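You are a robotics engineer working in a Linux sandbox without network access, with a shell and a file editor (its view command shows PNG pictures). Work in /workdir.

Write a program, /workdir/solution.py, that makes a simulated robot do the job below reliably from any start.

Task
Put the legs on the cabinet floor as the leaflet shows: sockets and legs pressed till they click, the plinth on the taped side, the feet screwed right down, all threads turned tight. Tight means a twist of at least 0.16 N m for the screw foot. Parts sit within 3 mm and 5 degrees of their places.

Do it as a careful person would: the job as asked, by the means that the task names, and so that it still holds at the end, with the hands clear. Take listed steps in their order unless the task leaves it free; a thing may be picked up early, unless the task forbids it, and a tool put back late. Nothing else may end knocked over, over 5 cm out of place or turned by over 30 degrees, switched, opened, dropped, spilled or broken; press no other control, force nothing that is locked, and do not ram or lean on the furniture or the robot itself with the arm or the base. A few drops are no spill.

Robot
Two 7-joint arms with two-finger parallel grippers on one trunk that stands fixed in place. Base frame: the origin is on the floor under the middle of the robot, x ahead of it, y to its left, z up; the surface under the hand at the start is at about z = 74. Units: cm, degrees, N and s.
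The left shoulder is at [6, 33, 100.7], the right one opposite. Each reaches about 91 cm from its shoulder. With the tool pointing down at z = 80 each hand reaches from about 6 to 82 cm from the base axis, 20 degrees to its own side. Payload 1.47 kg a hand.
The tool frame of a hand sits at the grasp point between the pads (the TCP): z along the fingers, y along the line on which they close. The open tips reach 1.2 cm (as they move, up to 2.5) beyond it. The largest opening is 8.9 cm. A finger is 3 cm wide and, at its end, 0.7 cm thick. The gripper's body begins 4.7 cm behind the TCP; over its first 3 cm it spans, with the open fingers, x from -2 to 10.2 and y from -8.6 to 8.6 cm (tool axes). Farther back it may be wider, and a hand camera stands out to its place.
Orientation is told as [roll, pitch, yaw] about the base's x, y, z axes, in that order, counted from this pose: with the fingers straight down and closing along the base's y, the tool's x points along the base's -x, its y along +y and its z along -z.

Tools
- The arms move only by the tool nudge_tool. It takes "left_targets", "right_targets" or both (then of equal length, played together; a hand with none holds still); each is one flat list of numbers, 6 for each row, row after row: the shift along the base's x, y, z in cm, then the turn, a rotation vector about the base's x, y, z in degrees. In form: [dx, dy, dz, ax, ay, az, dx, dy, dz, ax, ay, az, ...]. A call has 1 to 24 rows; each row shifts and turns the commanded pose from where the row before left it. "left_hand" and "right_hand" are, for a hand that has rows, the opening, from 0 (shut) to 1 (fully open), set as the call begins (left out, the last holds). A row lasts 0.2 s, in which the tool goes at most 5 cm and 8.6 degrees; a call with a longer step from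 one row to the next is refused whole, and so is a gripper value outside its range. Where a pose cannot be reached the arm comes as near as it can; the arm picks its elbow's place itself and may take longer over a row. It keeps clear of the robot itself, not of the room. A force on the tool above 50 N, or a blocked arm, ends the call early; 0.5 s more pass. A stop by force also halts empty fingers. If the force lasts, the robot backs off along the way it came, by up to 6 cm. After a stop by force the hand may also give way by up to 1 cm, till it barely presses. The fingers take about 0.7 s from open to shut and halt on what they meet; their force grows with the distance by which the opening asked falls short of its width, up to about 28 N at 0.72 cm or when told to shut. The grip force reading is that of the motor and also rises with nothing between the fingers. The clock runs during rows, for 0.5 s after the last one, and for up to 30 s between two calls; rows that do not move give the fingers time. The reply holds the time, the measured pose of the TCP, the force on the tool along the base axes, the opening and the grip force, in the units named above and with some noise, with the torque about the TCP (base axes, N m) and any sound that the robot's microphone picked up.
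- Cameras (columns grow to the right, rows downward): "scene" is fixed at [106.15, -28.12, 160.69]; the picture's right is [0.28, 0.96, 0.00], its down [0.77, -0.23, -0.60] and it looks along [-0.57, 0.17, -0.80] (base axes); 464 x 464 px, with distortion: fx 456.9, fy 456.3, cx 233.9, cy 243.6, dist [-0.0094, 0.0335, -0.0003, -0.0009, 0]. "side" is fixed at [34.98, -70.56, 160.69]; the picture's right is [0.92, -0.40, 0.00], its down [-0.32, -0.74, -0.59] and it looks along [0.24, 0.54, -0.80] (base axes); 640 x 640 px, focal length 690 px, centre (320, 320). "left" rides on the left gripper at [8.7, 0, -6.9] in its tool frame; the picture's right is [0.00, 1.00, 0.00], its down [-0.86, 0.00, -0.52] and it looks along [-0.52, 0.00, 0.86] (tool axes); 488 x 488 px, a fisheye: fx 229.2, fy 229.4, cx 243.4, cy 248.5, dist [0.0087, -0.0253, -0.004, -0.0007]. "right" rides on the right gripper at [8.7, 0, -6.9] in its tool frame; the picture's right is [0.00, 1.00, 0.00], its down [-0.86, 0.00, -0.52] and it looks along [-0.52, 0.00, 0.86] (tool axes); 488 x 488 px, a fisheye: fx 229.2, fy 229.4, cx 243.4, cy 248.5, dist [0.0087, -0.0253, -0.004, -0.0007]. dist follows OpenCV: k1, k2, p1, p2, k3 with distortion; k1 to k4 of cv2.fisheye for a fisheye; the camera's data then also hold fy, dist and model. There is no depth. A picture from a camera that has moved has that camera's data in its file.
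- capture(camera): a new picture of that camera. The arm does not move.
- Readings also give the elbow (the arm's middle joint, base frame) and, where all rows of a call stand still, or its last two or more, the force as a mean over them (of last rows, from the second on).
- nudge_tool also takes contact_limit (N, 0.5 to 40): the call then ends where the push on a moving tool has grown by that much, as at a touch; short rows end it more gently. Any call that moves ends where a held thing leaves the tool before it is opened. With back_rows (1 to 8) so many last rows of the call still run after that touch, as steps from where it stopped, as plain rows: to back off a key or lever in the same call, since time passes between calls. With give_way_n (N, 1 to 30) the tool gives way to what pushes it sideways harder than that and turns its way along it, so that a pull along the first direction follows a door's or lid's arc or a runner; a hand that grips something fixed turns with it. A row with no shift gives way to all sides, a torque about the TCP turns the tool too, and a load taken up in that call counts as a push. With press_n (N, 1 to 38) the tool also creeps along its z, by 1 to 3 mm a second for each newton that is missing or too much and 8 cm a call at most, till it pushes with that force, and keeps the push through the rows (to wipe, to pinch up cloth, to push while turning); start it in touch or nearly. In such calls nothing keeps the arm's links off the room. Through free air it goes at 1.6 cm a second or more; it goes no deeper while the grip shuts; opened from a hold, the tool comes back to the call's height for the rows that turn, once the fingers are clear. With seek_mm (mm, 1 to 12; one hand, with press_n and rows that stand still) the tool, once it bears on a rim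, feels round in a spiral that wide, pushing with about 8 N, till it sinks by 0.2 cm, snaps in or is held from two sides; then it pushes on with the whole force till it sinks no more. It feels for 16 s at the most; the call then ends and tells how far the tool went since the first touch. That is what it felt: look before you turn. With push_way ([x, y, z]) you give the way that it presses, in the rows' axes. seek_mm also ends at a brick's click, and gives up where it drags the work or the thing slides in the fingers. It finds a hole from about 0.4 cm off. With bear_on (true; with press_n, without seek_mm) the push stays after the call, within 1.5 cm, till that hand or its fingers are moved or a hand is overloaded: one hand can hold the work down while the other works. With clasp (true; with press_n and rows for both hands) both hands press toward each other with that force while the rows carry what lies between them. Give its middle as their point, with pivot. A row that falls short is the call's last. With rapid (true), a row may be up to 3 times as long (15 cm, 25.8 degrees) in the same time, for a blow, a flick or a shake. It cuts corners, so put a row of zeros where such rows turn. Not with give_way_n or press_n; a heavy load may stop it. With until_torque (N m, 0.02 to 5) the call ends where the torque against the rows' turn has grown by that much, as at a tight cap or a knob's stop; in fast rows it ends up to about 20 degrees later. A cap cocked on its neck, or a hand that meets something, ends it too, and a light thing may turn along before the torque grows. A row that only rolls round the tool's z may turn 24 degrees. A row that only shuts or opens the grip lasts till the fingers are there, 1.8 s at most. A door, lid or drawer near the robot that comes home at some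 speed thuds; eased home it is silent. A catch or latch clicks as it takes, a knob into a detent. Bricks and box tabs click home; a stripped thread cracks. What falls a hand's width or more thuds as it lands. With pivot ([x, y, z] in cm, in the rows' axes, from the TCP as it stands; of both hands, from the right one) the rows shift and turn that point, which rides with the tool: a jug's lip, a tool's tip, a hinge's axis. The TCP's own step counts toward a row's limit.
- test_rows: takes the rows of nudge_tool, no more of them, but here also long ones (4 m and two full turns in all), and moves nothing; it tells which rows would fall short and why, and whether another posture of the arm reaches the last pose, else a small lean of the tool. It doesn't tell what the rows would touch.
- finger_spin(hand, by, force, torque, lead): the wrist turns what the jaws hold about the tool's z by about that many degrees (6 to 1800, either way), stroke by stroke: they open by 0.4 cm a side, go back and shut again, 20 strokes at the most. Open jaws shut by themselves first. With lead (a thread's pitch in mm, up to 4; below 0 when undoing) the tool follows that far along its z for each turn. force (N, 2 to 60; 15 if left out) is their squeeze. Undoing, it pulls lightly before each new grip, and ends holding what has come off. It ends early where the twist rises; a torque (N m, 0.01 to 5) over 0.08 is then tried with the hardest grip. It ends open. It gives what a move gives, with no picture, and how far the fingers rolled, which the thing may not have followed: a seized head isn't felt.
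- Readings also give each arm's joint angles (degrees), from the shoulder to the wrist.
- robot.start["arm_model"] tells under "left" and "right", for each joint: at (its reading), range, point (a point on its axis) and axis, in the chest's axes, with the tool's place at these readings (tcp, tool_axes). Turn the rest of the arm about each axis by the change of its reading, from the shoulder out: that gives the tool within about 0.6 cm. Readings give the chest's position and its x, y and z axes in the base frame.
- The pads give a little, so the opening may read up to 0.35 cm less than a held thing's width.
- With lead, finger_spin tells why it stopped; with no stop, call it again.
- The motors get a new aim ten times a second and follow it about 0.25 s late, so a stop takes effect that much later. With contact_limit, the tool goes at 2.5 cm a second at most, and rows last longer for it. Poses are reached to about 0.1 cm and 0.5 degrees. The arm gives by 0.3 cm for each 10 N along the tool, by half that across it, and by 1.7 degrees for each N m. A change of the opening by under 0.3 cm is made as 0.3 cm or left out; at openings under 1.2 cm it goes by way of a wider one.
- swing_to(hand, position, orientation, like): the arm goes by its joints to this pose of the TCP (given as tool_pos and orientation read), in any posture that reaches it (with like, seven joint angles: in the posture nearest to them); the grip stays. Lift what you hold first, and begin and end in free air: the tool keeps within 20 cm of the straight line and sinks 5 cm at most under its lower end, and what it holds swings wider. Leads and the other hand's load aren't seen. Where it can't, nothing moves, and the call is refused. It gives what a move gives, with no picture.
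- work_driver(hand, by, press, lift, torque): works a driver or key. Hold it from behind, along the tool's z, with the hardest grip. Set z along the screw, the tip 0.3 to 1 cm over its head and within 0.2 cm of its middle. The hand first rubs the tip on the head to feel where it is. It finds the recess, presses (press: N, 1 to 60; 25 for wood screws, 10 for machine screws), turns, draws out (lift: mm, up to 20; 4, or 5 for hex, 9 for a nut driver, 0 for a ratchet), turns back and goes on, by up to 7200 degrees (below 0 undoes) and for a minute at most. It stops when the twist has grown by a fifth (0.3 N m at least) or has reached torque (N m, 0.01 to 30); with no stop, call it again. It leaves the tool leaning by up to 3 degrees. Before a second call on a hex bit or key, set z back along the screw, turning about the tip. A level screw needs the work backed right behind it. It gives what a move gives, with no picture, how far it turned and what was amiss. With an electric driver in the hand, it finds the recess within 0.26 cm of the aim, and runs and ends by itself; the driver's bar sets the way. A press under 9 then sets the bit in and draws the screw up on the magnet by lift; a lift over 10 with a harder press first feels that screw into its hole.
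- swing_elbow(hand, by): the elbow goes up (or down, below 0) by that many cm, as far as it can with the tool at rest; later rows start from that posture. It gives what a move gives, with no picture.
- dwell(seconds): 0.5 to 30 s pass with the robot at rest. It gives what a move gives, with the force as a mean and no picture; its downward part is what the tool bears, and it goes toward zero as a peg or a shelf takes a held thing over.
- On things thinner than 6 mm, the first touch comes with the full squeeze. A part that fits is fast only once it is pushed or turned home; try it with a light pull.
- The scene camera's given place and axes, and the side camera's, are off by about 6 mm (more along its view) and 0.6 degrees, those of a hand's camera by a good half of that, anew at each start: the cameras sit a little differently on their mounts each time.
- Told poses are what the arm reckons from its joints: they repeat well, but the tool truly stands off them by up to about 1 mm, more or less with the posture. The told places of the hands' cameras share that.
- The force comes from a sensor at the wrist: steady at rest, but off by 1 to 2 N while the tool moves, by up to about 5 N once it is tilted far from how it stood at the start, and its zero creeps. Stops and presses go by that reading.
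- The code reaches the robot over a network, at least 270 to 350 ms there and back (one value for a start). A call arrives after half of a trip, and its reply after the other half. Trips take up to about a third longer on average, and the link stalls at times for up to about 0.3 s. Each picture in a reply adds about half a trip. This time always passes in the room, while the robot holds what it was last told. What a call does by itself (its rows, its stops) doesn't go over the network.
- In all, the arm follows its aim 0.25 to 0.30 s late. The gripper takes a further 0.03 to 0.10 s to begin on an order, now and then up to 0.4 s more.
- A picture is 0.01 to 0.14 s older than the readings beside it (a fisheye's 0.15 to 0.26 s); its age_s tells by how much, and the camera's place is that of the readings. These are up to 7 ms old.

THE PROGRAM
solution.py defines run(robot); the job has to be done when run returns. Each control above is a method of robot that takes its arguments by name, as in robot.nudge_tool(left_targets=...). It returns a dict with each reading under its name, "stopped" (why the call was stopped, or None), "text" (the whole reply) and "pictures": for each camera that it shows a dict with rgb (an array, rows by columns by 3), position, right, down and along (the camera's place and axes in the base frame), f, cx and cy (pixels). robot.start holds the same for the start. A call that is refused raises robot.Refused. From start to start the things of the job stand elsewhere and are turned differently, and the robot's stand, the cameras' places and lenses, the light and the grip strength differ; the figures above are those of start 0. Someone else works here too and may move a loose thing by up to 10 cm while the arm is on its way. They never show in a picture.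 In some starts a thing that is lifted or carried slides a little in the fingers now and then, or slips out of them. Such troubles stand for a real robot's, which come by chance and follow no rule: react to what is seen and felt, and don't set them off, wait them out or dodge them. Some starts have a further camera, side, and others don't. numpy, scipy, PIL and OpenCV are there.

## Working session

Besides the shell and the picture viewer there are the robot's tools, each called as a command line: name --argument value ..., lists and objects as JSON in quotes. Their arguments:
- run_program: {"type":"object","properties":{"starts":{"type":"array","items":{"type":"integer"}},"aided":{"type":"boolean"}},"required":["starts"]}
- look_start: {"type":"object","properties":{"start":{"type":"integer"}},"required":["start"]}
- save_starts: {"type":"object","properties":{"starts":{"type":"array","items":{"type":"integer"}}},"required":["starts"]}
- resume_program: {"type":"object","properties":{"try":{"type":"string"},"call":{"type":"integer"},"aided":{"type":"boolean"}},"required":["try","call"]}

Start 0 reads:
clock: 0.0
left_tool_pos: [41.87, 19.63, 103.19]
left_orientation: [-0.1, 0.0, -0.1]
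left_force: [0.0, 0.0, 0.0]
left_torque: [0.0, 0.0, 0.0]
left_width: 8.87
left_grasp_force: 0.0
left_joint angles: [38.6, -19.4, -15.7, 125.0, -5.2, 73.7, -154.8]
left_elbow: [3.0, 37.21, 130.0]
right_tool_pos: [41.83, -19.85, 107.9]
right_orientation: [0.0, -0.1, 0.0]
right_force: [0.0, 0.0, 0.0]
right_torque: [0.0, 0.0, 0.0]
right_width: 8.87
right_grasp_force: 0.0
right_joint angles: [80.8, -30.5, -46.0, 116.6, -21.5, 85.9, -139.4]
right_elbow: [7.9, -45.2, 127.77]
chest position: [-0.0, 0.01, 100.69]
chest axes: [[1.0, 0.0, 0.0], [0.0, 1.0, 0.0], [0.0, 0.0, 1.0]]
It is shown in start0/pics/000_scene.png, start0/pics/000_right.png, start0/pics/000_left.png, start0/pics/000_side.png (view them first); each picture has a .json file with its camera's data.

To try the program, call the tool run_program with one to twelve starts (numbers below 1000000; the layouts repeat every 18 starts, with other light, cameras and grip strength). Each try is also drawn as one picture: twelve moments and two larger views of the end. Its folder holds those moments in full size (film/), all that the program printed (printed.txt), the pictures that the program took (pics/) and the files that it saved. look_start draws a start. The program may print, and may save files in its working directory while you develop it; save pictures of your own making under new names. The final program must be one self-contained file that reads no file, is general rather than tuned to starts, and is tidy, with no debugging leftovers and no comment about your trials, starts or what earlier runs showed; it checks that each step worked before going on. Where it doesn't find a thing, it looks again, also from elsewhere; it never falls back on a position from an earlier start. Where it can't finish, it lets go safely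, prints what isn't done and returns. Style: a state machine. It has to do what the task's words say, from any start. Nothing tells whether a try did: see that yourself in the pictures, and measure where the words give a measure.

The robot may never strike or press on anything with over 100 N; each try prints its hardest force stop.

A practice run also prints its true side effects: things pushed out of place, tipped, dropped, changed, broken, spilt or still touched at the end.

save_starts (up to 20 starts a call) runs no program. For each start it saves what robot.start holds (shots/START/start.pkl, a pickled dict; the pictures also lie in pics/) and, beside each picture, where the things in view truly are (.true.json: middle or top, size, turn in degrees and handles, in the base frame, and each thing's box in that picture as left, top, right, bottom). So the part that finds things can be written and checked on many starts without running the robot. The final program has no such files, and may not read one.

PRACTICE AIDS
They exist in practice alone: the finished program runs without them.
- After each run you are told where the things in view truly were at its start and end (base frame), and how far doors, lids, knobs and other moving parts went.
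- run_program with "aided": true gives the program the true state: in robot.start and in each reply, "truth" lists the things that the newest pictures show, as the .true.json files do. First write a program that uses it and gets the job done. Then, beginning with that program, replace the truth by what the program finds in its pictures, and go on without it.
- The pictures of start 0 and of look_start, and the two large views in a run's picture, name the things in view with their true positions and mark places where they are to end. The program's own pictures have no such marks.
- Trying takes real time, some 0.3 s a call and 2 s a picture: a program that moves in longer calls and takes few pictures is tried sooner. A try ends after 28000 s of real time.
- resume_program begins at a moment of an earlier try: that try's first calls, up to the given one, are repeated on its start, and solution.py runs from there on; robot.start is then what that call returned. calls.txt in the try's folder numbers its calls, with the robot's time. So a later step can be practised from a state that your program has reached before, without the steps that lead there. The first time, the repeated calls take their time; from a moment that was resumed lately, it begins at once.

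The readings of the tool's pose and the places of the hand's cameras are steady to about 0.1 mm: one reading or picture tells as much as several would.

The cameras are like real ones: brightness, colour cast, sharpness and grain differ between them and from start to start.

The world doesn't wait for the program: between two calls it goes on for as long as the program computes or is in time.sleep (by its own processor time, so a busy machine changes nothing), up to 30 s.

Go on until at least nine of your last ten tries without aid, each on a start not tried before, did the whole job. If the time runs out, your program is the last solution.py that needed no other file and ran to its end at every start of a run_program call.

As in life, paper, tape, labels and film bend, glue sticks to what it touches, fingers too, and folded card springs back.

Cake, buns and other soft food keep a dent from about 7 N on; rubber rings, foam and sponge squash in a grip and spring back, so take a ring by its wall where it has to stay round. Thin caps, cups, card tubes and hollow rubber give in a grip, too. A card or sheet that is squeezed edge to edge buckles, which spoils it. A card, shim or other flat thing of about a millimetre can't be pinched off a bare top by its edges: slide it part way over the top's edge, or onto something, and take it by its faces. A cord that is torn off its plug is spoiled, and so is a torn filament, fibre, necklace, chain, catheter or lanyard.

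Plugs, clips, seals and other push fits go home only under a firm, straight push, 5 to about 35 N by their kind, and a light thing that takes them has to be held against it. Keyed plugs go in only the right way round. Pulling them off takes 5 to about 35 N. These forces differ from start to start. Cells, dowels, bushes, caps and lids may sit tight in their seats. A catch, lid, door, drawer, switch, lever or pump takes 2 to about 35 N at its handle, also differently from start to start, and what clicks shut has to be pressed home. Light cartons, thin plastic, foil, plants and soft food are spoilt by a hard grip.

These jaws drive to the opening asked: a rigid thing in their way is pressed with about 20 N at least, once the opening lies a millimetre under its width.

```bash
cd /workdir; ls -laR . | head -60; cat start0/pics/*.json | head -200; nproc; free -g; python3 -V
```

```text
.:
total 16
drwxr-xr-x  4 agent agent 4096 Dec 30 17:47 .
drwxr-xr-x 22 root  root  4096 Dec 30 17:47 ..
drwxr-xr-x  2 agent agent 4096 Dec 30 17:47 pics
drwxr-xr-x  3 agent agent 4096 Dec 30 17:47 start0

./pics:
total 8
drwxr-xr-x 2 agent agent 4096 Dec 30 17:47 .
drwxr-xr-x 4 agent agent 4096 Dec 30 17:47 ..

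./start0:
total 12
drwxr-xr-x 3 agent agent 4096 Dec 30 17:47 .
drwxr-xr-x 4 agent agent 4096 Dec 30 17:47 ..
drwxr-xr-x 2 agent agent 4096 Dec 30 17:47 pics

./start0/pics:
total 1592
drwxr-xr-x 2 agent agent   4096 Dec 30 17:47 .
drwxr-xr-x 3 agent agent   4096 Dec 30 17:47 ..
-rw-r--r-- 1 agent agent    271 Jan  1  1970 000_left.json
-rw-r--r-- 1 agent agent 320027 Jan  1  1970 000_left.png
-rw-r--r-- 1 agent agent    272 Jan  1  1970 000_right.json
-rw-r--r-- 1 agent agent 328441 Jan  1  1970 000_right.png
-rw-r--r-- 1 agent agent    275 Jan  1  1970 000_scene.json
-rw-r--r-- 1 agent agent 376278 Jan  1  1970 000_scene.png
-rw-r--r-- 1 agent agent    196 Jan  1  1970 000_side.json
-rw-r--r-- 1 agent agent 571500 Jan  1  1970 000_side.png
{"position": [33.17, 19.65, 110.12], "right": [0.0033, 1.0, -0.003], "down": [0.8563, -0.0013, 0.5165], "along": [0.5165, -0.0042, -0.8563], "f": 229.2, "cx": 243.4, "cy": 248.5, "fy": 229.4, "dist": [0.0087, -0.0253, -0.004, -0.0007], "model": "fisheye", "age_s": 0.196}{"position": [33.1, -19.79, 114.77], "right": [0.0024, 1.0, -0.0004], "down": [0.8558, -0.0019, 0.5173], "along": [0.5173, -0.0015, -0.8558], "f": 229.2, "cx": 243.4, "cy": 248.5, "fy": 229.4, "dist": [0.0087, -0.0253, -0.004, -0.0007], "model": "fisheye", "age_s": 0.201}{"position": [106.15, -28.12, 160.69], "right": [0.2813, 0.9596, 0.0], "down": [0.7705, -0.2259, -0.596], "along": [-0.5719, 0.1677, -0.803], "f": 456.9, "cx": 233.9, "cy": 243.6, "fy": 456.3, "dist": [-0.0094, 0.0335, -0.0003, -0.0009, 0], "model": "radial", "age_s": 0.085}{"position": [34.98, -70.56, 160.69], "right": [0.9154, -0.4027, 0.0], "down": [-0.3238, -0.736, -0.5945], "along": [0.2394, 0.5442, -0.8041], "f": 689.7, "cx": 320.0, "cy": 320.0, "age_s": 0.056}2
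               total        used        free      shared  buff/cache   available
Mem:               3           0           3           0           0           3
Swap:              0           0           0
Python 3.13.15
```

View /workdir/start0/pics/000_scene.png

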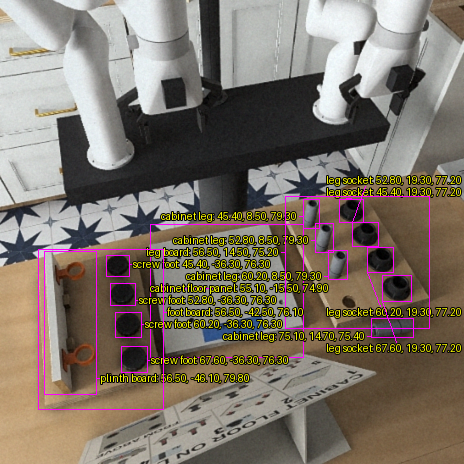

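View /workdir/start0/pics/000_side.png

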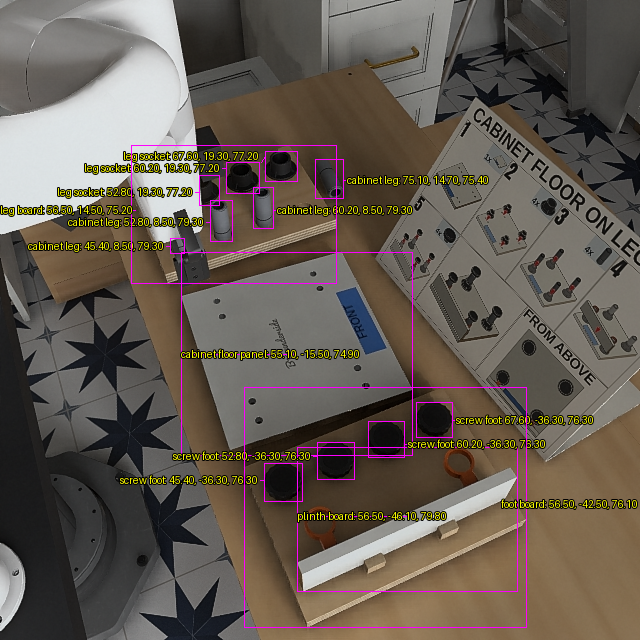

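View /workdir/start0/pics/000_left.png

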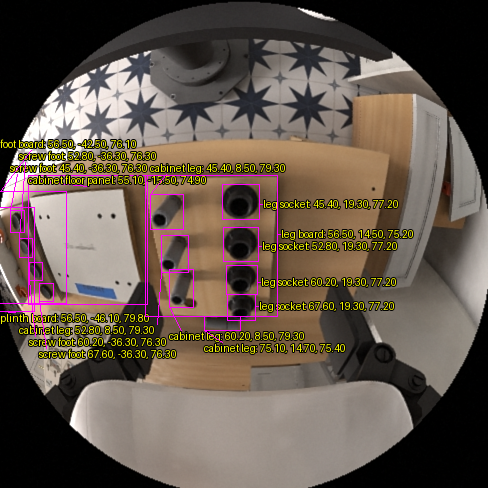

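View /workdir/start0/pics/000_right.png

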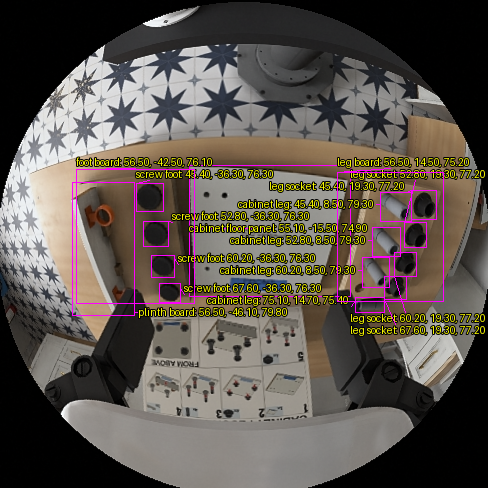

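save_starts --starts '[0,1,2,3,4,5,6,7,8,9,10,11,12,13,14,15,16,17]'

```text
shots/0: start.pkl, pics/000_scene.true.json, pics/000_right.true.json, pics/000_left.true.json, pics/000_side.true.json
shots/1: start.pkl, pics/000_scene.true.json, pics/000_right.true.json, pics/000_left.true.json, pics/000_side.true.json
shots/2: start.pkl, pics/000_scene.true.json, pics/000_right.true.json, pics/000_left.true.json, pics/000_side.true.json
shots/3: start.pkl, pics/000_scene.true.json, pics/000_right.true.json, pics/000_left.true.json, pics/000_side.true.json
shots/4: start.pkl, pics/000_scene.true.json, pics/000_right.true.json, pics/000_left.true.json, pics/000_side.true.json
shots/5: start.pkl, pics/000_scene.true.json, pics/000_right.true.json, pics/000_left.true.json, pics/000_side.true.json
shots/6: start.pkl, pics/000_scene.true.json, pics/000_right.true.json, pics/000_left.true.json, pics/000_side.true.json
shots/7: start.pkl, pics/000_scene.true.json, pics/000_right.true.json, pics/000_left.true.json, pics/000_side.true.json
shots/8: start.pkl, pics/000_scene.true.json, pics/000_right.true.json, pics/000_left.true.json, pics/000_side.true.json
shots/9: start.pkl, pics/000_scene.true.json, pics/000_right.true.json, pics/000_left.true.json, pics/000_side.true.json
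shots/10: start.pkl, pics/000_scene.true.json, pics/000_right.true.json, pics/000_left.true.json, pics/000_side.true.json
shots/11: start.pkl, pics/000_scene.true.json, pics/000_right.true.json, pics/000_left.true.json, pics/000_side.true.json
shots/12: start.pkl, pics/000_scene.true.json, pics/000_right.true.json, pics/000_left.true.json, pics/000_side.true.json
shots/13: start.pkl, pics/000_scene.true.json, pics/000_right.true.json, pics/000_left.true.json, pics/000_side.true.json
shots/14: start.pkl, pics/000_scene.true.json, pics/000_right.true.json, pics/000_left.true.json, pics/000_side.true.json
shots/15: start.pkl, pics/000_scene.true.json, pics/000_right.true.json, pics/000_left.true.json, pics/000_side.true.json
shots/16: start.pkl, pics/000_scene.true.json, pics/000_right.true.json, pics/000_left.true.json, pics/000_side.true.json
shots/17: start.pkl, pics/000_scene.true.json, pics/000_right.true.json, pics/000_left.true.json, pics/000_side.true.json
```

```bash
cd /workdir; ls shots/0 shots/0/pics shots/1/pics; cat shots/0/pics/000_scene.true.json; echo; python3 -c "
import pickle
d=pickle.load(open('shots/0/start.pkl','rb'))
for k,v in d.items():
    if k=='pictures':
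        for c,p in v.items(): print(c,{a:(b if a!='rgb' else b.shape) for a,b in p.items()})
    else: print(k,':',v)
"; pip list 2>/dev/null
```

```text
shots/0:
pics
start.pkl

shots/0/pics:
000_left.json
000_left.png
000_left.true.json
000_right.json
000_right.png
000_right.true.json
000_scene.json
000_scene.png
000_scene.true.json
000_side.json
000_side.png
000_side.true.json

shots/1/pics:
000_left.json
000_left.png
000_left.true.json
000_right.json
000_right.png
000_right.true.json
000_scene.json
000_scene.png
000_scene.true.json
000_side.json
000_side.png
000_side.true.json
{"time_s": 0.0, "things": [{"name": "cabinet floor panel", "centre": [55.1, -15.5, 74.9], "size": [28.0, 27.0, 1.8], "yaw": 86.0, "tilt": 0, "foot_top_z": [74.0, 75.8], "box": [150, 224, 303, 357]}, {"name": "plinth board", "centre": [56.5, -46.1, 79.8], "size": [28.0, 7.2, 6.8], "yaw": 0.0, "tilt": 0, "foot_top_z": [76.4, 83.2], "box": [44, 251, 96, 394]}, {"name": "leg socket", "centre": [45.4, 19.3, 77.2], "size": [5.8, 5.8, 3.9], "yaw": -90.0, "tilt": 0, "foot_top_z": [75.3, 79.2], "box": [339, 199, 363, 222]}, {"name": "cabinet leg", "centre": [45.4, 8.5, 79.3], "size": [2.9, 2.9, 7.8], "yaw": -90.0, "tilt": 0, "foot_top_z": [75.4, 83.2], "box": [303, 199, 319, 228]}, {"name": "screw foot", "centre": [45.4, -36.3, 76.3], "size": [4.8, 4.8, 3.2], "yaw": -90.0, "tilt": 0, "foot_top_z": [74.7, 77.9], "box": [106, 255, 129, 276]}, {"name": "leg socket", "centre": [52.8, 19.3, 77.2], "size": [5.8, 5.8, 3.9], "yaw": -90.0, "tilt": 0, "foot_top_z": [75.3, 79.2], "box": [352, 222, 378, 246]}, {"name": "cabinet leg", "centre": [52.8, 8.5, 79.3], "size": [2.9, 2.9, 7.8], "yaw": -90.0, "tilt": 0, "foot_top_z": [75.4, 83.2], "box": [315, 223, 333, 252]}, {"name": "screw foot", "centre": [52.8, -36.3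, 76.3], "size": [4.8, 4.8, 3.2], "yaw": -90.0, "tilt": 0, "foot_top_z": [74.7, 77.9], "box": [110, 283, 135, 305]}, {"name": "leg socket", "centre": [60.2, 19.3, 77.2], "size": [5.8, 5.8, 3.9], "yaw": -90.0, "tilt": 0, "foot_top_z": [75.3, 79.2], "box": [367, 247, 393, 272]}, {"name": "cabinet leg", "centre": [60.2, 8.5, 79.3], "size": [2.9, 2.9, 7.8], "yaw": -90.0, "tilt": 0, "foot_top_z": [75.4, 83.2], "box": [328, 250, 347, 279]}, {"name": "screw foot", "centre": [60.2, -36.3, 76.3], "size": [4.8, 4.8, 3.2], "yaw": -90.0, "tilt": 0, "foot_top_z": [74.7, 77.9], "box": [115, 312, 141, 337]}, {"name": "leg socket", "centre": [67.6, 19.3, 77.2], "size": [5.8, 5.8, 3.9], "yaw": -90.0, "tilt": 0, "foot_top_z": [75.3, 79.2], "box": [382, 275, 411, 301]}, {"name": "cabinet leg", "centre": [75.1, 14.7, 75.4], "size": [2.9, 2.9, 7.8], "yaw": -6.0, "tilt": 90, "foot_top_z": [73.6, 77.2], "box": [371, 318, 413, 337]}, {"name": "screw foot", "centre": [67.6, -36.3, 76.3], "size": [4.8, 4.8, 3.2], "yaw": -90.0, "tilt": 0, "foot_top_z": [74.7, 77.9], "box": [121, 346, 147, 372]}, {"name": "leg board", "centre": [56.5, 14.5, 75.2], "size": [21.0, 30.0, 2.4], "yaw": -90.0, "tilt": 0, "foot_top_z": [74.0, 76.4], "box": [285, 196, 429, 328]}, {"name": "foot board", "centre": [56.5, -42.5, 76.1], "size": [21.0, 30.0, 4.2], "yaw": -90.0, "tilt": 0, "foot_top_z": [74.0, 78.2], "box": [38, 249, 163, 409]}]}
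stopped : None
text : clock: 0.0
left_tool_pos: [41.87, 19.63, 103.19]
left_orientation: [-0.1, 0.0, -0.1]
left_force: [0.0, 0.0, 0.0]
left_torque: [0.0, 0.0, 0.0]
left_width: 8.87
left_grasp_force: 0.0
left_joint angles: [38.6, -19.4, -15.7, 125.0, -5.2, 73.7, -154.8]
left_elbow: [3.0, 37.21, 130.0]
right_tool_pos: [41.83, -19.85, 107.9]
right_orientation: [0.0, -0.1, 0.0]
right_force: [0.0, 0.0, 0.0]
right_torque: [0.0, 0.0, 0.0]
right_width: 8.87
right_grasp_force: 0.0
right_joint angles: [80.8, -30.5, -46.0, 116.6, -21.5, 85.9, -139.4]
right_elbow: [7.9, -45.2, 127.77]
chest position: [-0.0, 0.01, 100.69]
chest axes: [[1.0, 0.0, 0.0], [0.0, 1.0, 0.0], [0.0, 0.0, 1.0]]
clock : 0.0
left_tool_pos : [41.87, 19.63, 103.19]
left_orientation : [-0.1, 0.0, -0.1]
left_force : [0.0, 0.0, 0.0]
left_torque : [0.0, 0.0, 0.0]
left_width : 8.87
left_grasp_force : 0.0
left_joint angles : [38.6, -19.4, -15.7, 125.0, -5.2, 73.7, -154.8]
left_elbow : [3.0, 37.21, 130.0]
right_tool_pos : [41.83, -19.85, 107.9]
right_orientation : [0.0, -0.1, 0.0]
right_force : [0.0, 0.0, 0.0]
right_torque : [0.0, 0.0, 0.0]
right_width : 8.87
right_grasp_force : 0.0
right_joint angles : [80.8, -30.5, -46.0, 116.6, -21.5, 85.9, -139.4]
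right_elbow : [7.9, -45.2, 127.77]
chest position : [-0.0, 0.01, 100.69]
chest axes : [[1.0, 0.0, 0.0], [0.0, 1.0, 0.0], [0.0, 0.0, 1.0]]
scene {'position': array([106.15, -28.12, 160.69]), 'right': array([0.2813, 0.9596, 0.    ]), 'down': array([ 0.7705, -0.2259, -0.596 ]), 'along': array([-0.5719,  0.1677, -0.803 ]), 'f': 456.9, 'cx': 233.9, 'cy': 243.6, 'fy': 456.3, 'dist': array([-0.0094,  0.0335, -0.0003, -0.0009,  0.    ]), 'model': 'radial', 'age_s': 0.085, 'rgb': (464, 464, 3)}
right {'position': array([ 33.1 , -19.79, 114.77]), 'right': array([ 2.4e-03,  1.0e+00, -4.0e-04]), 'down': array([ 0.8558, -0.0019,  0.5173]), 'along': array([ 0.5173, -0.0015, -0.8558]), 'f': 229.2, 'cx': 243.4, 'cy': 248.5, 'fy': 229.4, 'dist': array([ 0.0087, -0.0253, -0.004 , -0.0007]), 'model': 'fisheye', 'age_s': 0.201, 'rgb': (488, 488, 3)}
left {'position': array([ 33.17,  19.65, 110.12]), 'right': array([ 0.0033,  1.    , -0.003 ]), 'down': array([ 0.8563, -0.0013,  0.5165]), 'along': array([ 0.5165, -0.0042, -0.8563]), 'f': 229.2, 'cx': 243.4, 'cy': 248.5, 'fy': 229.4, 'dist': array([ 0.0087, -0.0253, -0.004 , -0.0007]), 'model': 'fisheye', 'age_s': 0.196, 'rgb': (488, 488, 3)}
side {'position': array([ 34.98, -70.56, 160.69]), 'right': array([ 0.9154, -0.4027,  0.    ]), 'down': array([-0.3238, -0.736 , -0.5945]), 'along': array([ 0.2394,  0.5442, -0.8041]), 'f': 689.7, 'cx': 320.0, 'cy': 320.0, 'age_s': 0.056, 'rgb': (640, 640, 3)}
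arm_model : {'left': {'at': [38.57, -19.42, -15.66, 125.04, -5.24, 73.71, -154.85], 'range': [[-175.0, 175.0], [-116.0, 118.0], [-175.0, 175.0], [-3.0, 181.0], [-175.0, 175.0], [-95.0, 178.0], [-175.0, 175.0]], 'point': [[6.0, 33.0, 0.0], [6.0, 33.0, 0.0], [-1.62, 39.07, 27.63], [2.99, 37.21, 29.31], [34.99, 22.91, 27.16], [34.99, 22.91, 27.16], [41.87, 19.65, 17.47]], 'axis': [[0.0, 0.0, -1.0], [0.6234, 0.7819, 0.0], [0.26, -0.2073, -0.9431], [0.4013, 0.9116, -0.0898], [-0.8684, 0.4098, 0.2793], [0.4262, 0.9046, -0.0021], [-0.0003, 0.0025, 1.0]], 'slides': [False, False, False, False, False, False, False], 'tcp': [41.88, 19.61, 2.49], 'tool_axes': [[-1.0, 0.0012, -0.0003], [0.0012, 1.0, -0.0025], [0.0003, -0.0025, -1.0]]}, 'right': {'at': [80.8, -30.51, -46.05, 116.62, -21.54, 85.89, -139.37], 'range': [[-175.0, 175.0], [-116.0, 118.0], [-175.0, 175.0], [-3.0, 181.0], [-175.0, 175.0], [-95.0, 178.0], [-175.0, 175.0]], 'point': [[6.0, -33.0, 0.0], [6.0, -33.0, 0.0], [3.62, -47.69, 25.24], [7.85, -45.19, 27.09], [36.03, -24.78, 31.86], [36.03, -24.78, 31.86], [41.8, -19.83, 22.16]], 'axis': [[0.0, 0.0, 1.0], [-0.9871, 0.1599, 0.0], [-0.0812, -0.5012, 0.8615], [-0.5859, 0.7232, 0.3656], [0.7572, 0.6493, -0.0709], [-0.651, 0.7591, -0.0006], [0.001, 0.0, -1.0]], 'slides': [False, False, False, False, False, False, False], 'tcp': [41.82, -19.83, 7.18], 'tool_axes': [[-1.0, 0.0002, -0.001], [0.0002, 1.0, 0.0], [0.001, 0.0, -1.0]]}}
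```

```bash
cd /workdir; mkdir -p dev/v; python3 -c "
import json,glob,os
for s in range(18):
    th={}
    cams=[]
    for f in sorted(glob.glob(f'shots/{s}/pics/*.true.json')):
        cams.append(os.path.basename(f)[4:-10])
        for t in json.load(open(f))['things']:
            th[(t['name'],tuple(t['centre']))]=t
    print('=== start',s,cams)
    for k in sorted(th):
        t=th[k]; print('  ',t['name'],t['centre'],t['size'],t['yaw'],t['tilt'],{a:b for a,b in t.items() if a not in ('name','centre','size','yaw','tilt','box','foot_top_z')})
" > dev/truth.txt; head -120 dev/truth.txt; python3 -c "import cv2,scipy,numpy,PIL;print(cv2.__version__,scipy.__version__,numpy.__version__)"; python3 -c "import matplotlib" 
```

```text
=== start 0 ['left', 'right', 'scene', 'side']
   cabinet floor panel [55.1, -15.5, 74.9] [28.0, 27.0, 1.8] 86.0 0 {}
   cabinet leg [45.4, 8.5, 79.3] [2.9, 2.9, 7.8] -90.0 0 {}
   cabinet leg [52.8, 8.5, 79.3] [2.9, 2.9, 7.8] -90.0 0 {}
   cabinet leg [60.2, 8.5, 79.3] [2.9, 2.9, 7.8] -90.0 0 {}
   cabinet leg [75.1, 14.7, 75.4] [2.9, 2.9, 7.8] -6.0 90 {}
   foot board [56.5, -42.5, 76.1] [21.0, 30.0, 4.2] -90.0 0 {}
   leg board [56.5, 14.5, 75.2] [21.0, 30.0, 2.4] -90.0 0 {}
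   leg socket [45.4, 19.3, 77.2] [5.8, 5.8, 3.9] -90.0 0 {}
   leg socket [52.8, 19.3, 77.2] [5.8, 5.8, 3.9] -90.0 0 {}
   leg socket [60.2, 19.3, 77.2] [5.8, 5.8, 3.9] -90.0 0 {}
   leg socket [67.6, 19.3, 77.2] [5.8, 5.8, 3.9] -90.0 0 {}
   plinth board [56.5, -46.1, 79.8] [28.0, 7.2, 6.8] 0.0 0 {}
   screw foot [45.4, -36.3, 76.3] [4.8, 4.8, 3.2] -90.0 0 {}
   screw foot [52.8, -36.3, 76.3] [4.8, 4.8, 3.2] -90.0 0 {}
   screw foot [60.2, -36.3, 76.3] [4.8, 4.8, 3.2] -90.0 0 {}
   screw foot [67.6, -36.3, 76.3] [4.8, 4.8, 3.2] -90.0 0 {}
=== start 1 ['left', 'right', 'scene', 'side']
   cabinet floor panel [64.4, -1.8, 74.9] [28.0, 27.0, 1.8] -93.0 0 {}
   cabinet leg [56.0, 21.6, 79.3] [2.9, 2.9, 7.8] -95.0 0 {}
   cabinet leg [63.4, 21.0, 79.3] [2.9, 2.9, 7.8] -95.0 0 {}
   cabinet leg [70.7, 20.4, 79.3] [2.9, 2.9, 7.8] -95.0 0 {}
   cabinet leg [85.0, 22.0, 75.4] [2.9, 2.9, 7.8] 5.0 90 {}
   foot board [68.9, -31.9, 76.1] [21.0, 30.0, 4.2] -91.0 0 {}
   leg socket [56.9, 32.4, 77.2] [5.8, 5.8, 3.9] -95.0 0 {}
   leg socket [64.3, 31.8, 77.2] [5.8, 5.8, 3.9] -95.0 0 {}
   leg socket [71.6, 31.1, 77.2] [5.8, 5.8, 3.9] -95.0 0 {}
   leg socket [79.0, 30.5, 77.2] [5.8, 5.8, 3.9] -95.0 0 {}
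   plinth board [68.9, -35.4, 79.8] [28.0, 7.2, 6.8] -1.0 0 {}
   screw foot [58.0, -25.4, 76.3] [4.8, 4.8, 3.2] -91.0 0 {}
   screw foot [65.4, -25.6, 76.3] [4.8, 4.8, 3.2] -91.0 0 {}
   screw foot [72.8, -25.7, 76.3] [4.8, 4.8, 3.2] -91.0 0 {}
   screw foot [80.2, -25.9, 76.3] [4.8, 4.8, 3.2] -91.0 0 {}
=== start 2 ['left', 'right', 'scene', 'side']
   cabinet floor panel [62.5, -19.0, 74.9] [28.0, 27.0, 1.8] -90.0 0 {}
   cabinet leg [50.4, 3.5, 79.3] [2.9, 2.9, 7.8] -90.0 0 {}
   cabinet leg [57.8, 3.5, 79.3] [2.9, 2.9, 7.8] -90.0 0 {}
   cabinet leg [65.2, 3.5, 79.3] [2.9, 2.9, 7.8] -90.0 0 {}
   cabinet leg [80.7, -1.2, 75.4] [2.9, 2.9, 7.8] -15.0 90 {}
   foot board [61.9, -48.0, 76.1] [21.0, 30.0, 4.2] -79.0 0 {}
   leg board [61.5, 9.5, 75.2] [21.0, 30.0, 2.4] -90.0 0 {}
   leg socket [50.4, 14.3, 77.2] [5.8, 5.8, 3.9] -90.0 0 {}
   leg socket [57.8, 14.3, 77.2] [5.8, 5.8, 3.9] -90.0 0 {}
   leg socket [65.2, 14.3, 77.2] [5.8, 5.8, 3.9] -90.0 0 {}
   leg socket [72.6, 14.3, 77.2] [5.8, 5.8, 3.9] -90.0 0 {}
   plinth board [62.6, -51.5, 79.8] [28.0, 7.2, 6.8] 11.0 0 {}
   screw foot [49.9, -43.9, 76.3] [4.8, 4.8, 3.2] -79.0 0 {}
   screw foot [57.2, -42.6, 76.3] [4.8, 4.8, 3.2] -79.0 0 {}
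   screw foot [64.4, -41.2, 76.3] [4.8, 4.8, 3.2] -79.0 0 {}
   screw foot [71.7, -39.9, 76.3] [4.8, 4.8, 3.2] -79.0 0 {}
=== start 3 ['left', 'right', 'scene', 'side']
   cabinet floor panel [62.0, -13.0, 74.9] [28.0, 27.0, 1.8] -88.0 0 {}
   cabinet leg [50.4, 8.5, 79.3] [2.9, 2.9, 7.8] -90.0 0 {}
   cabinet leg [57.8, 8.5, 79.3] [2.9, 2.9, 7.8] -90.0 0 {}
   cabinet leg [65.2, 8.5, 79.3] [2.9, 2.9, 7.8] -90.0 0 {}
   cabinet leg [79.7, 12.1, 75.4] [2.9, 2.9, 7.8] 12.0 90 {}
   foot board [63.4, -42.3, 76.1] [21.0, 30.0, 4.2] -84.0 0 {}
   leg board [61.5, 14.5, 75.2] [21.0, 30.0, 2.4] -90.0 0 {}
   leg socket [50.4, 19.3, 77.2] [5.8, 5.8, 3.9] -90.0 0 {}
   leg socket [57.8, 19.3, 77.2] [5.8, 5.8, 3.9] -90.0 0 {}
   leg socket [65.2, 19.3, 77.2] [5.8, 5.8, 3.9] -90.0 0 {}
   leg socket [72.6, 19.3, 77.2] [5.8, 5.8, 3.9] -90.0 0 {}
   plinth board [63.8, -45.8, 79.8] [28.0, 7.2, 6.8] 6.0 0 {}
   screw foot [51.7, -37.3, 76.3] [4.8, 4.8, 3.2] -84.0 0 {}
   screw foot [59.0, -36.5, 76.3] [4.8, 4.8, 3.2] -84.0 0 {}
   screw foot [66.4, -35.7, 76.3] [4.8, 4.8, 3.2] -84.0 0 {}
   screw foot [73.8, -34.9, 76.3] [4.8, 4.8, 3.2] -84.0 0 {}
=== start 4 ['left', 'right', 'scene', 'side']
   cabinet floor panel [70.1, -13.0, 74.9] [28.0, 27.0, 1.8] -88.0 0 {}
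   cabinet leg [55.4, 8.5, 79.3] [2.9, 2.9, 7.8] -90.0 0 {}
   cabinet leg [62.8, 8.5, 79.3] [2.9, 2.9, 7.8] -90.0 0 {}
   cabinet leg [70.2, 8.5, 79.3] [2.9, 2.9, 7.8] -90.0 0 {}
   cabinet leg [87.8, 9.4, 75.4] [2.9, 2.9, 7.8] 63.0 90 {}
   foot board [66.8, -41.5, 76.1] [21.0, 30.0, 4.2] -93.0 0 {}
   leg board [66.5, 14.5, 75.2] [21.0, 30.0, 2.4] -90.0 0 {}
   leg socket [55.4, 19.3, 77.2] [5.8, 5.8, 3.9] -90.0 0 {}
   leg socket [62.8, 19.3, 77.2] [5.8, 5.8, 3.9] -90.0 0 {}
   leg socket [70.2, 19.3, 77.2] [5.8, 5.8, 3.9] -90.0 0 {}
   leg socket [77.6, 19.3, 77.2] [5.8, 5.8, 3.9] -90.0 0 {}
   plinth board [66.6, -45.0, 79.8] [28.0, 7.2, 6.8] -3.0 0 {}
   screw foot [56.0, -34.8, 76.3] [4.8, 4.8, 3.2] -93.0 0 {}
   screw foot [63.4, -35.1, 76.3] [4.8, 4.8, 3.2] -93.0 0 {}
   screw foot [70.8, -35.5, 76.3] [4.8, 4.8, 3.2] -93.0 0 {}
   screw foot [78.2, -35.8, 76.3] [4.8, 4.8, 3.2] -93.0 0 {}
=== start 5 ['left', 'right', 'scene', 'side']
   cabinet floor panel [59.7, -13.5, 74.9] [28.0, 27.0, 1.8] 6.0 0 {}
   cabinet leg [51.4, 8.1, 79.3] [2.9, 2.9, 7.8] -90.0 0 {}
   cabinet leg [58.8, 8.1, 79.3] [2.9, 2.9, 7.8] -90.0 0 {}
   cabinet leg [66.2, 8.1, 79.3] [2.9, 2.9, 7.8] -90.0 0 {}
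   cabinet leg [82.3, 14.7, 75.4] [2.9, 2.9, 7.8] -18.0 90 {}
   foot board [62.2, -42.5, 76.1] [21.0, 30.0, 4.2] -86.0 0 {}
   leg board [62.6, 14.1, 75.2] [21.0, 30.0, 2.4] -90.0 0 {}
   leg socket [51.5, 18.9, 77.2] [5.8, 5.8, 3.9] -90.0 0 {}
   leg socket [58.9, 18.9, 77.2] [5.8, 5.8, 3.9] -90.0 0 {}
   leg socket [66.3, 18.9, 77.2] [5.8, 5.8, 3.9] -90.0 0 {}
   leg socket [73.7, 18.9, 77.2] [5.8, 5.8, 3.9] -90.0 0 {}
   plinth board [62.4, -46.0, 79.8] [28.0, 7.2, 6.8] 4.0 0 {}
   screw foot [50.7, -37.0, 76.3] [4.8, 4.8, 3.2] -86.0 0 {}
   screw foot [58.1, -36.5, 76.3] [4.8, 4.8, 3.2] -86.0 0 {}
   screw foot [65.5, -36.0, 76.3] [4.8, 4.8, 3.2] -86.0 0 {}
   screw foot [72.9, -35.6, 76.3] [4.8, 4.8, 3.2] -86.0 0 {}
=== start 6 ['left', 'right', 'scene', 'side']
   cabinet floor panel [55.8, -13.1, 74.9] [28.0, 27.0, 1.8] -90.0 0 {}
   cabinet leg [45.4, 8.5, 79.3] [2.9, 2.9, 7.8] -90.0 0 {}
   cabinet leg [52.8, 8.5, 79.3] [2.9, 2.9, 7.8] -90.0 0 {}
   cabinet leg [60.2, 8.5, 79.3] [2.9, 2.9, 7.8] -90.0 0 {}
   cabinet leg [74.6, 12.2, 75.4] [2.9, 2.9, 7.8] -6.0 90 {}
   foot board [57.1, -41.7, 76.1] [21.0, 30.0, 4.2] -85.0 0 {}
   leg board [56.5, 14.5, 75.2] [21.0, 30.0, 2.4] -90.0 0 {}
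   leg socket [45.4, 19.3, 77.2] [5.8, 5.8, 3.9] -90.0 0 {}
   leg socket [52.8, 19.3, 77.2] [5.8, 5.8, 3.9] -90.0 0 {}
   leg socket [60.2, 19.3, 77.2] [5.8, 5.8, 3.9] -90.0 0 {}
   leg socket [67.6, 19.3, 77.2] [5.8, 5.8, 3.9] -90.0 0 {}
   plinth board [57.4, -45.2, 79.8] [28.0, 7.2, 6.8] 5.0 0 {}
   screw foot [45.4, -36.5, 76.3] [4.8, 4.8, 3.2] -85.0 0 {}
   screw foot [52.8, -35.9, 76.3] [4.8, 4.8, 3.2] -85.0 0 {}
   screw foot [60.2, -35.2, 76.3] [4.8, 4.8, 3.2] -85.0 0 {}
   screw foot [67.5, -34.5, 76.3] [4.8, 4.8, 3.2] -85.0 0 {}
=== start 7 ['left', 'right', 'scene', 'side']
   cabinet floor panel [58.6, -11.9, 74.9] [28.0, 27.0, 1.8] -89.0 0 {}
4.12.0 1.16.1 2.3.5Traceback (most recent call last):
  File "<string>", line 1, in <module>
    import matplotlib
ModuleNotFoundError: No module named 'matplotlib'
```

```bash
cd /workdir; python3 -c "
from PIL import Image
im=Image.open('shots/0/pics/000_side.png').crop((370,80,640,480)).resize((1080,1600),Image.LANCZOS); im.save('dev/v/a.png')
im=Image.open('shots/0/pics/000_side.png').crop((140,130,560,640)).resize((1260,1530),Image.LANCZOS); im.save('dev/v/b.png')
"
```

```text
(no output)
```

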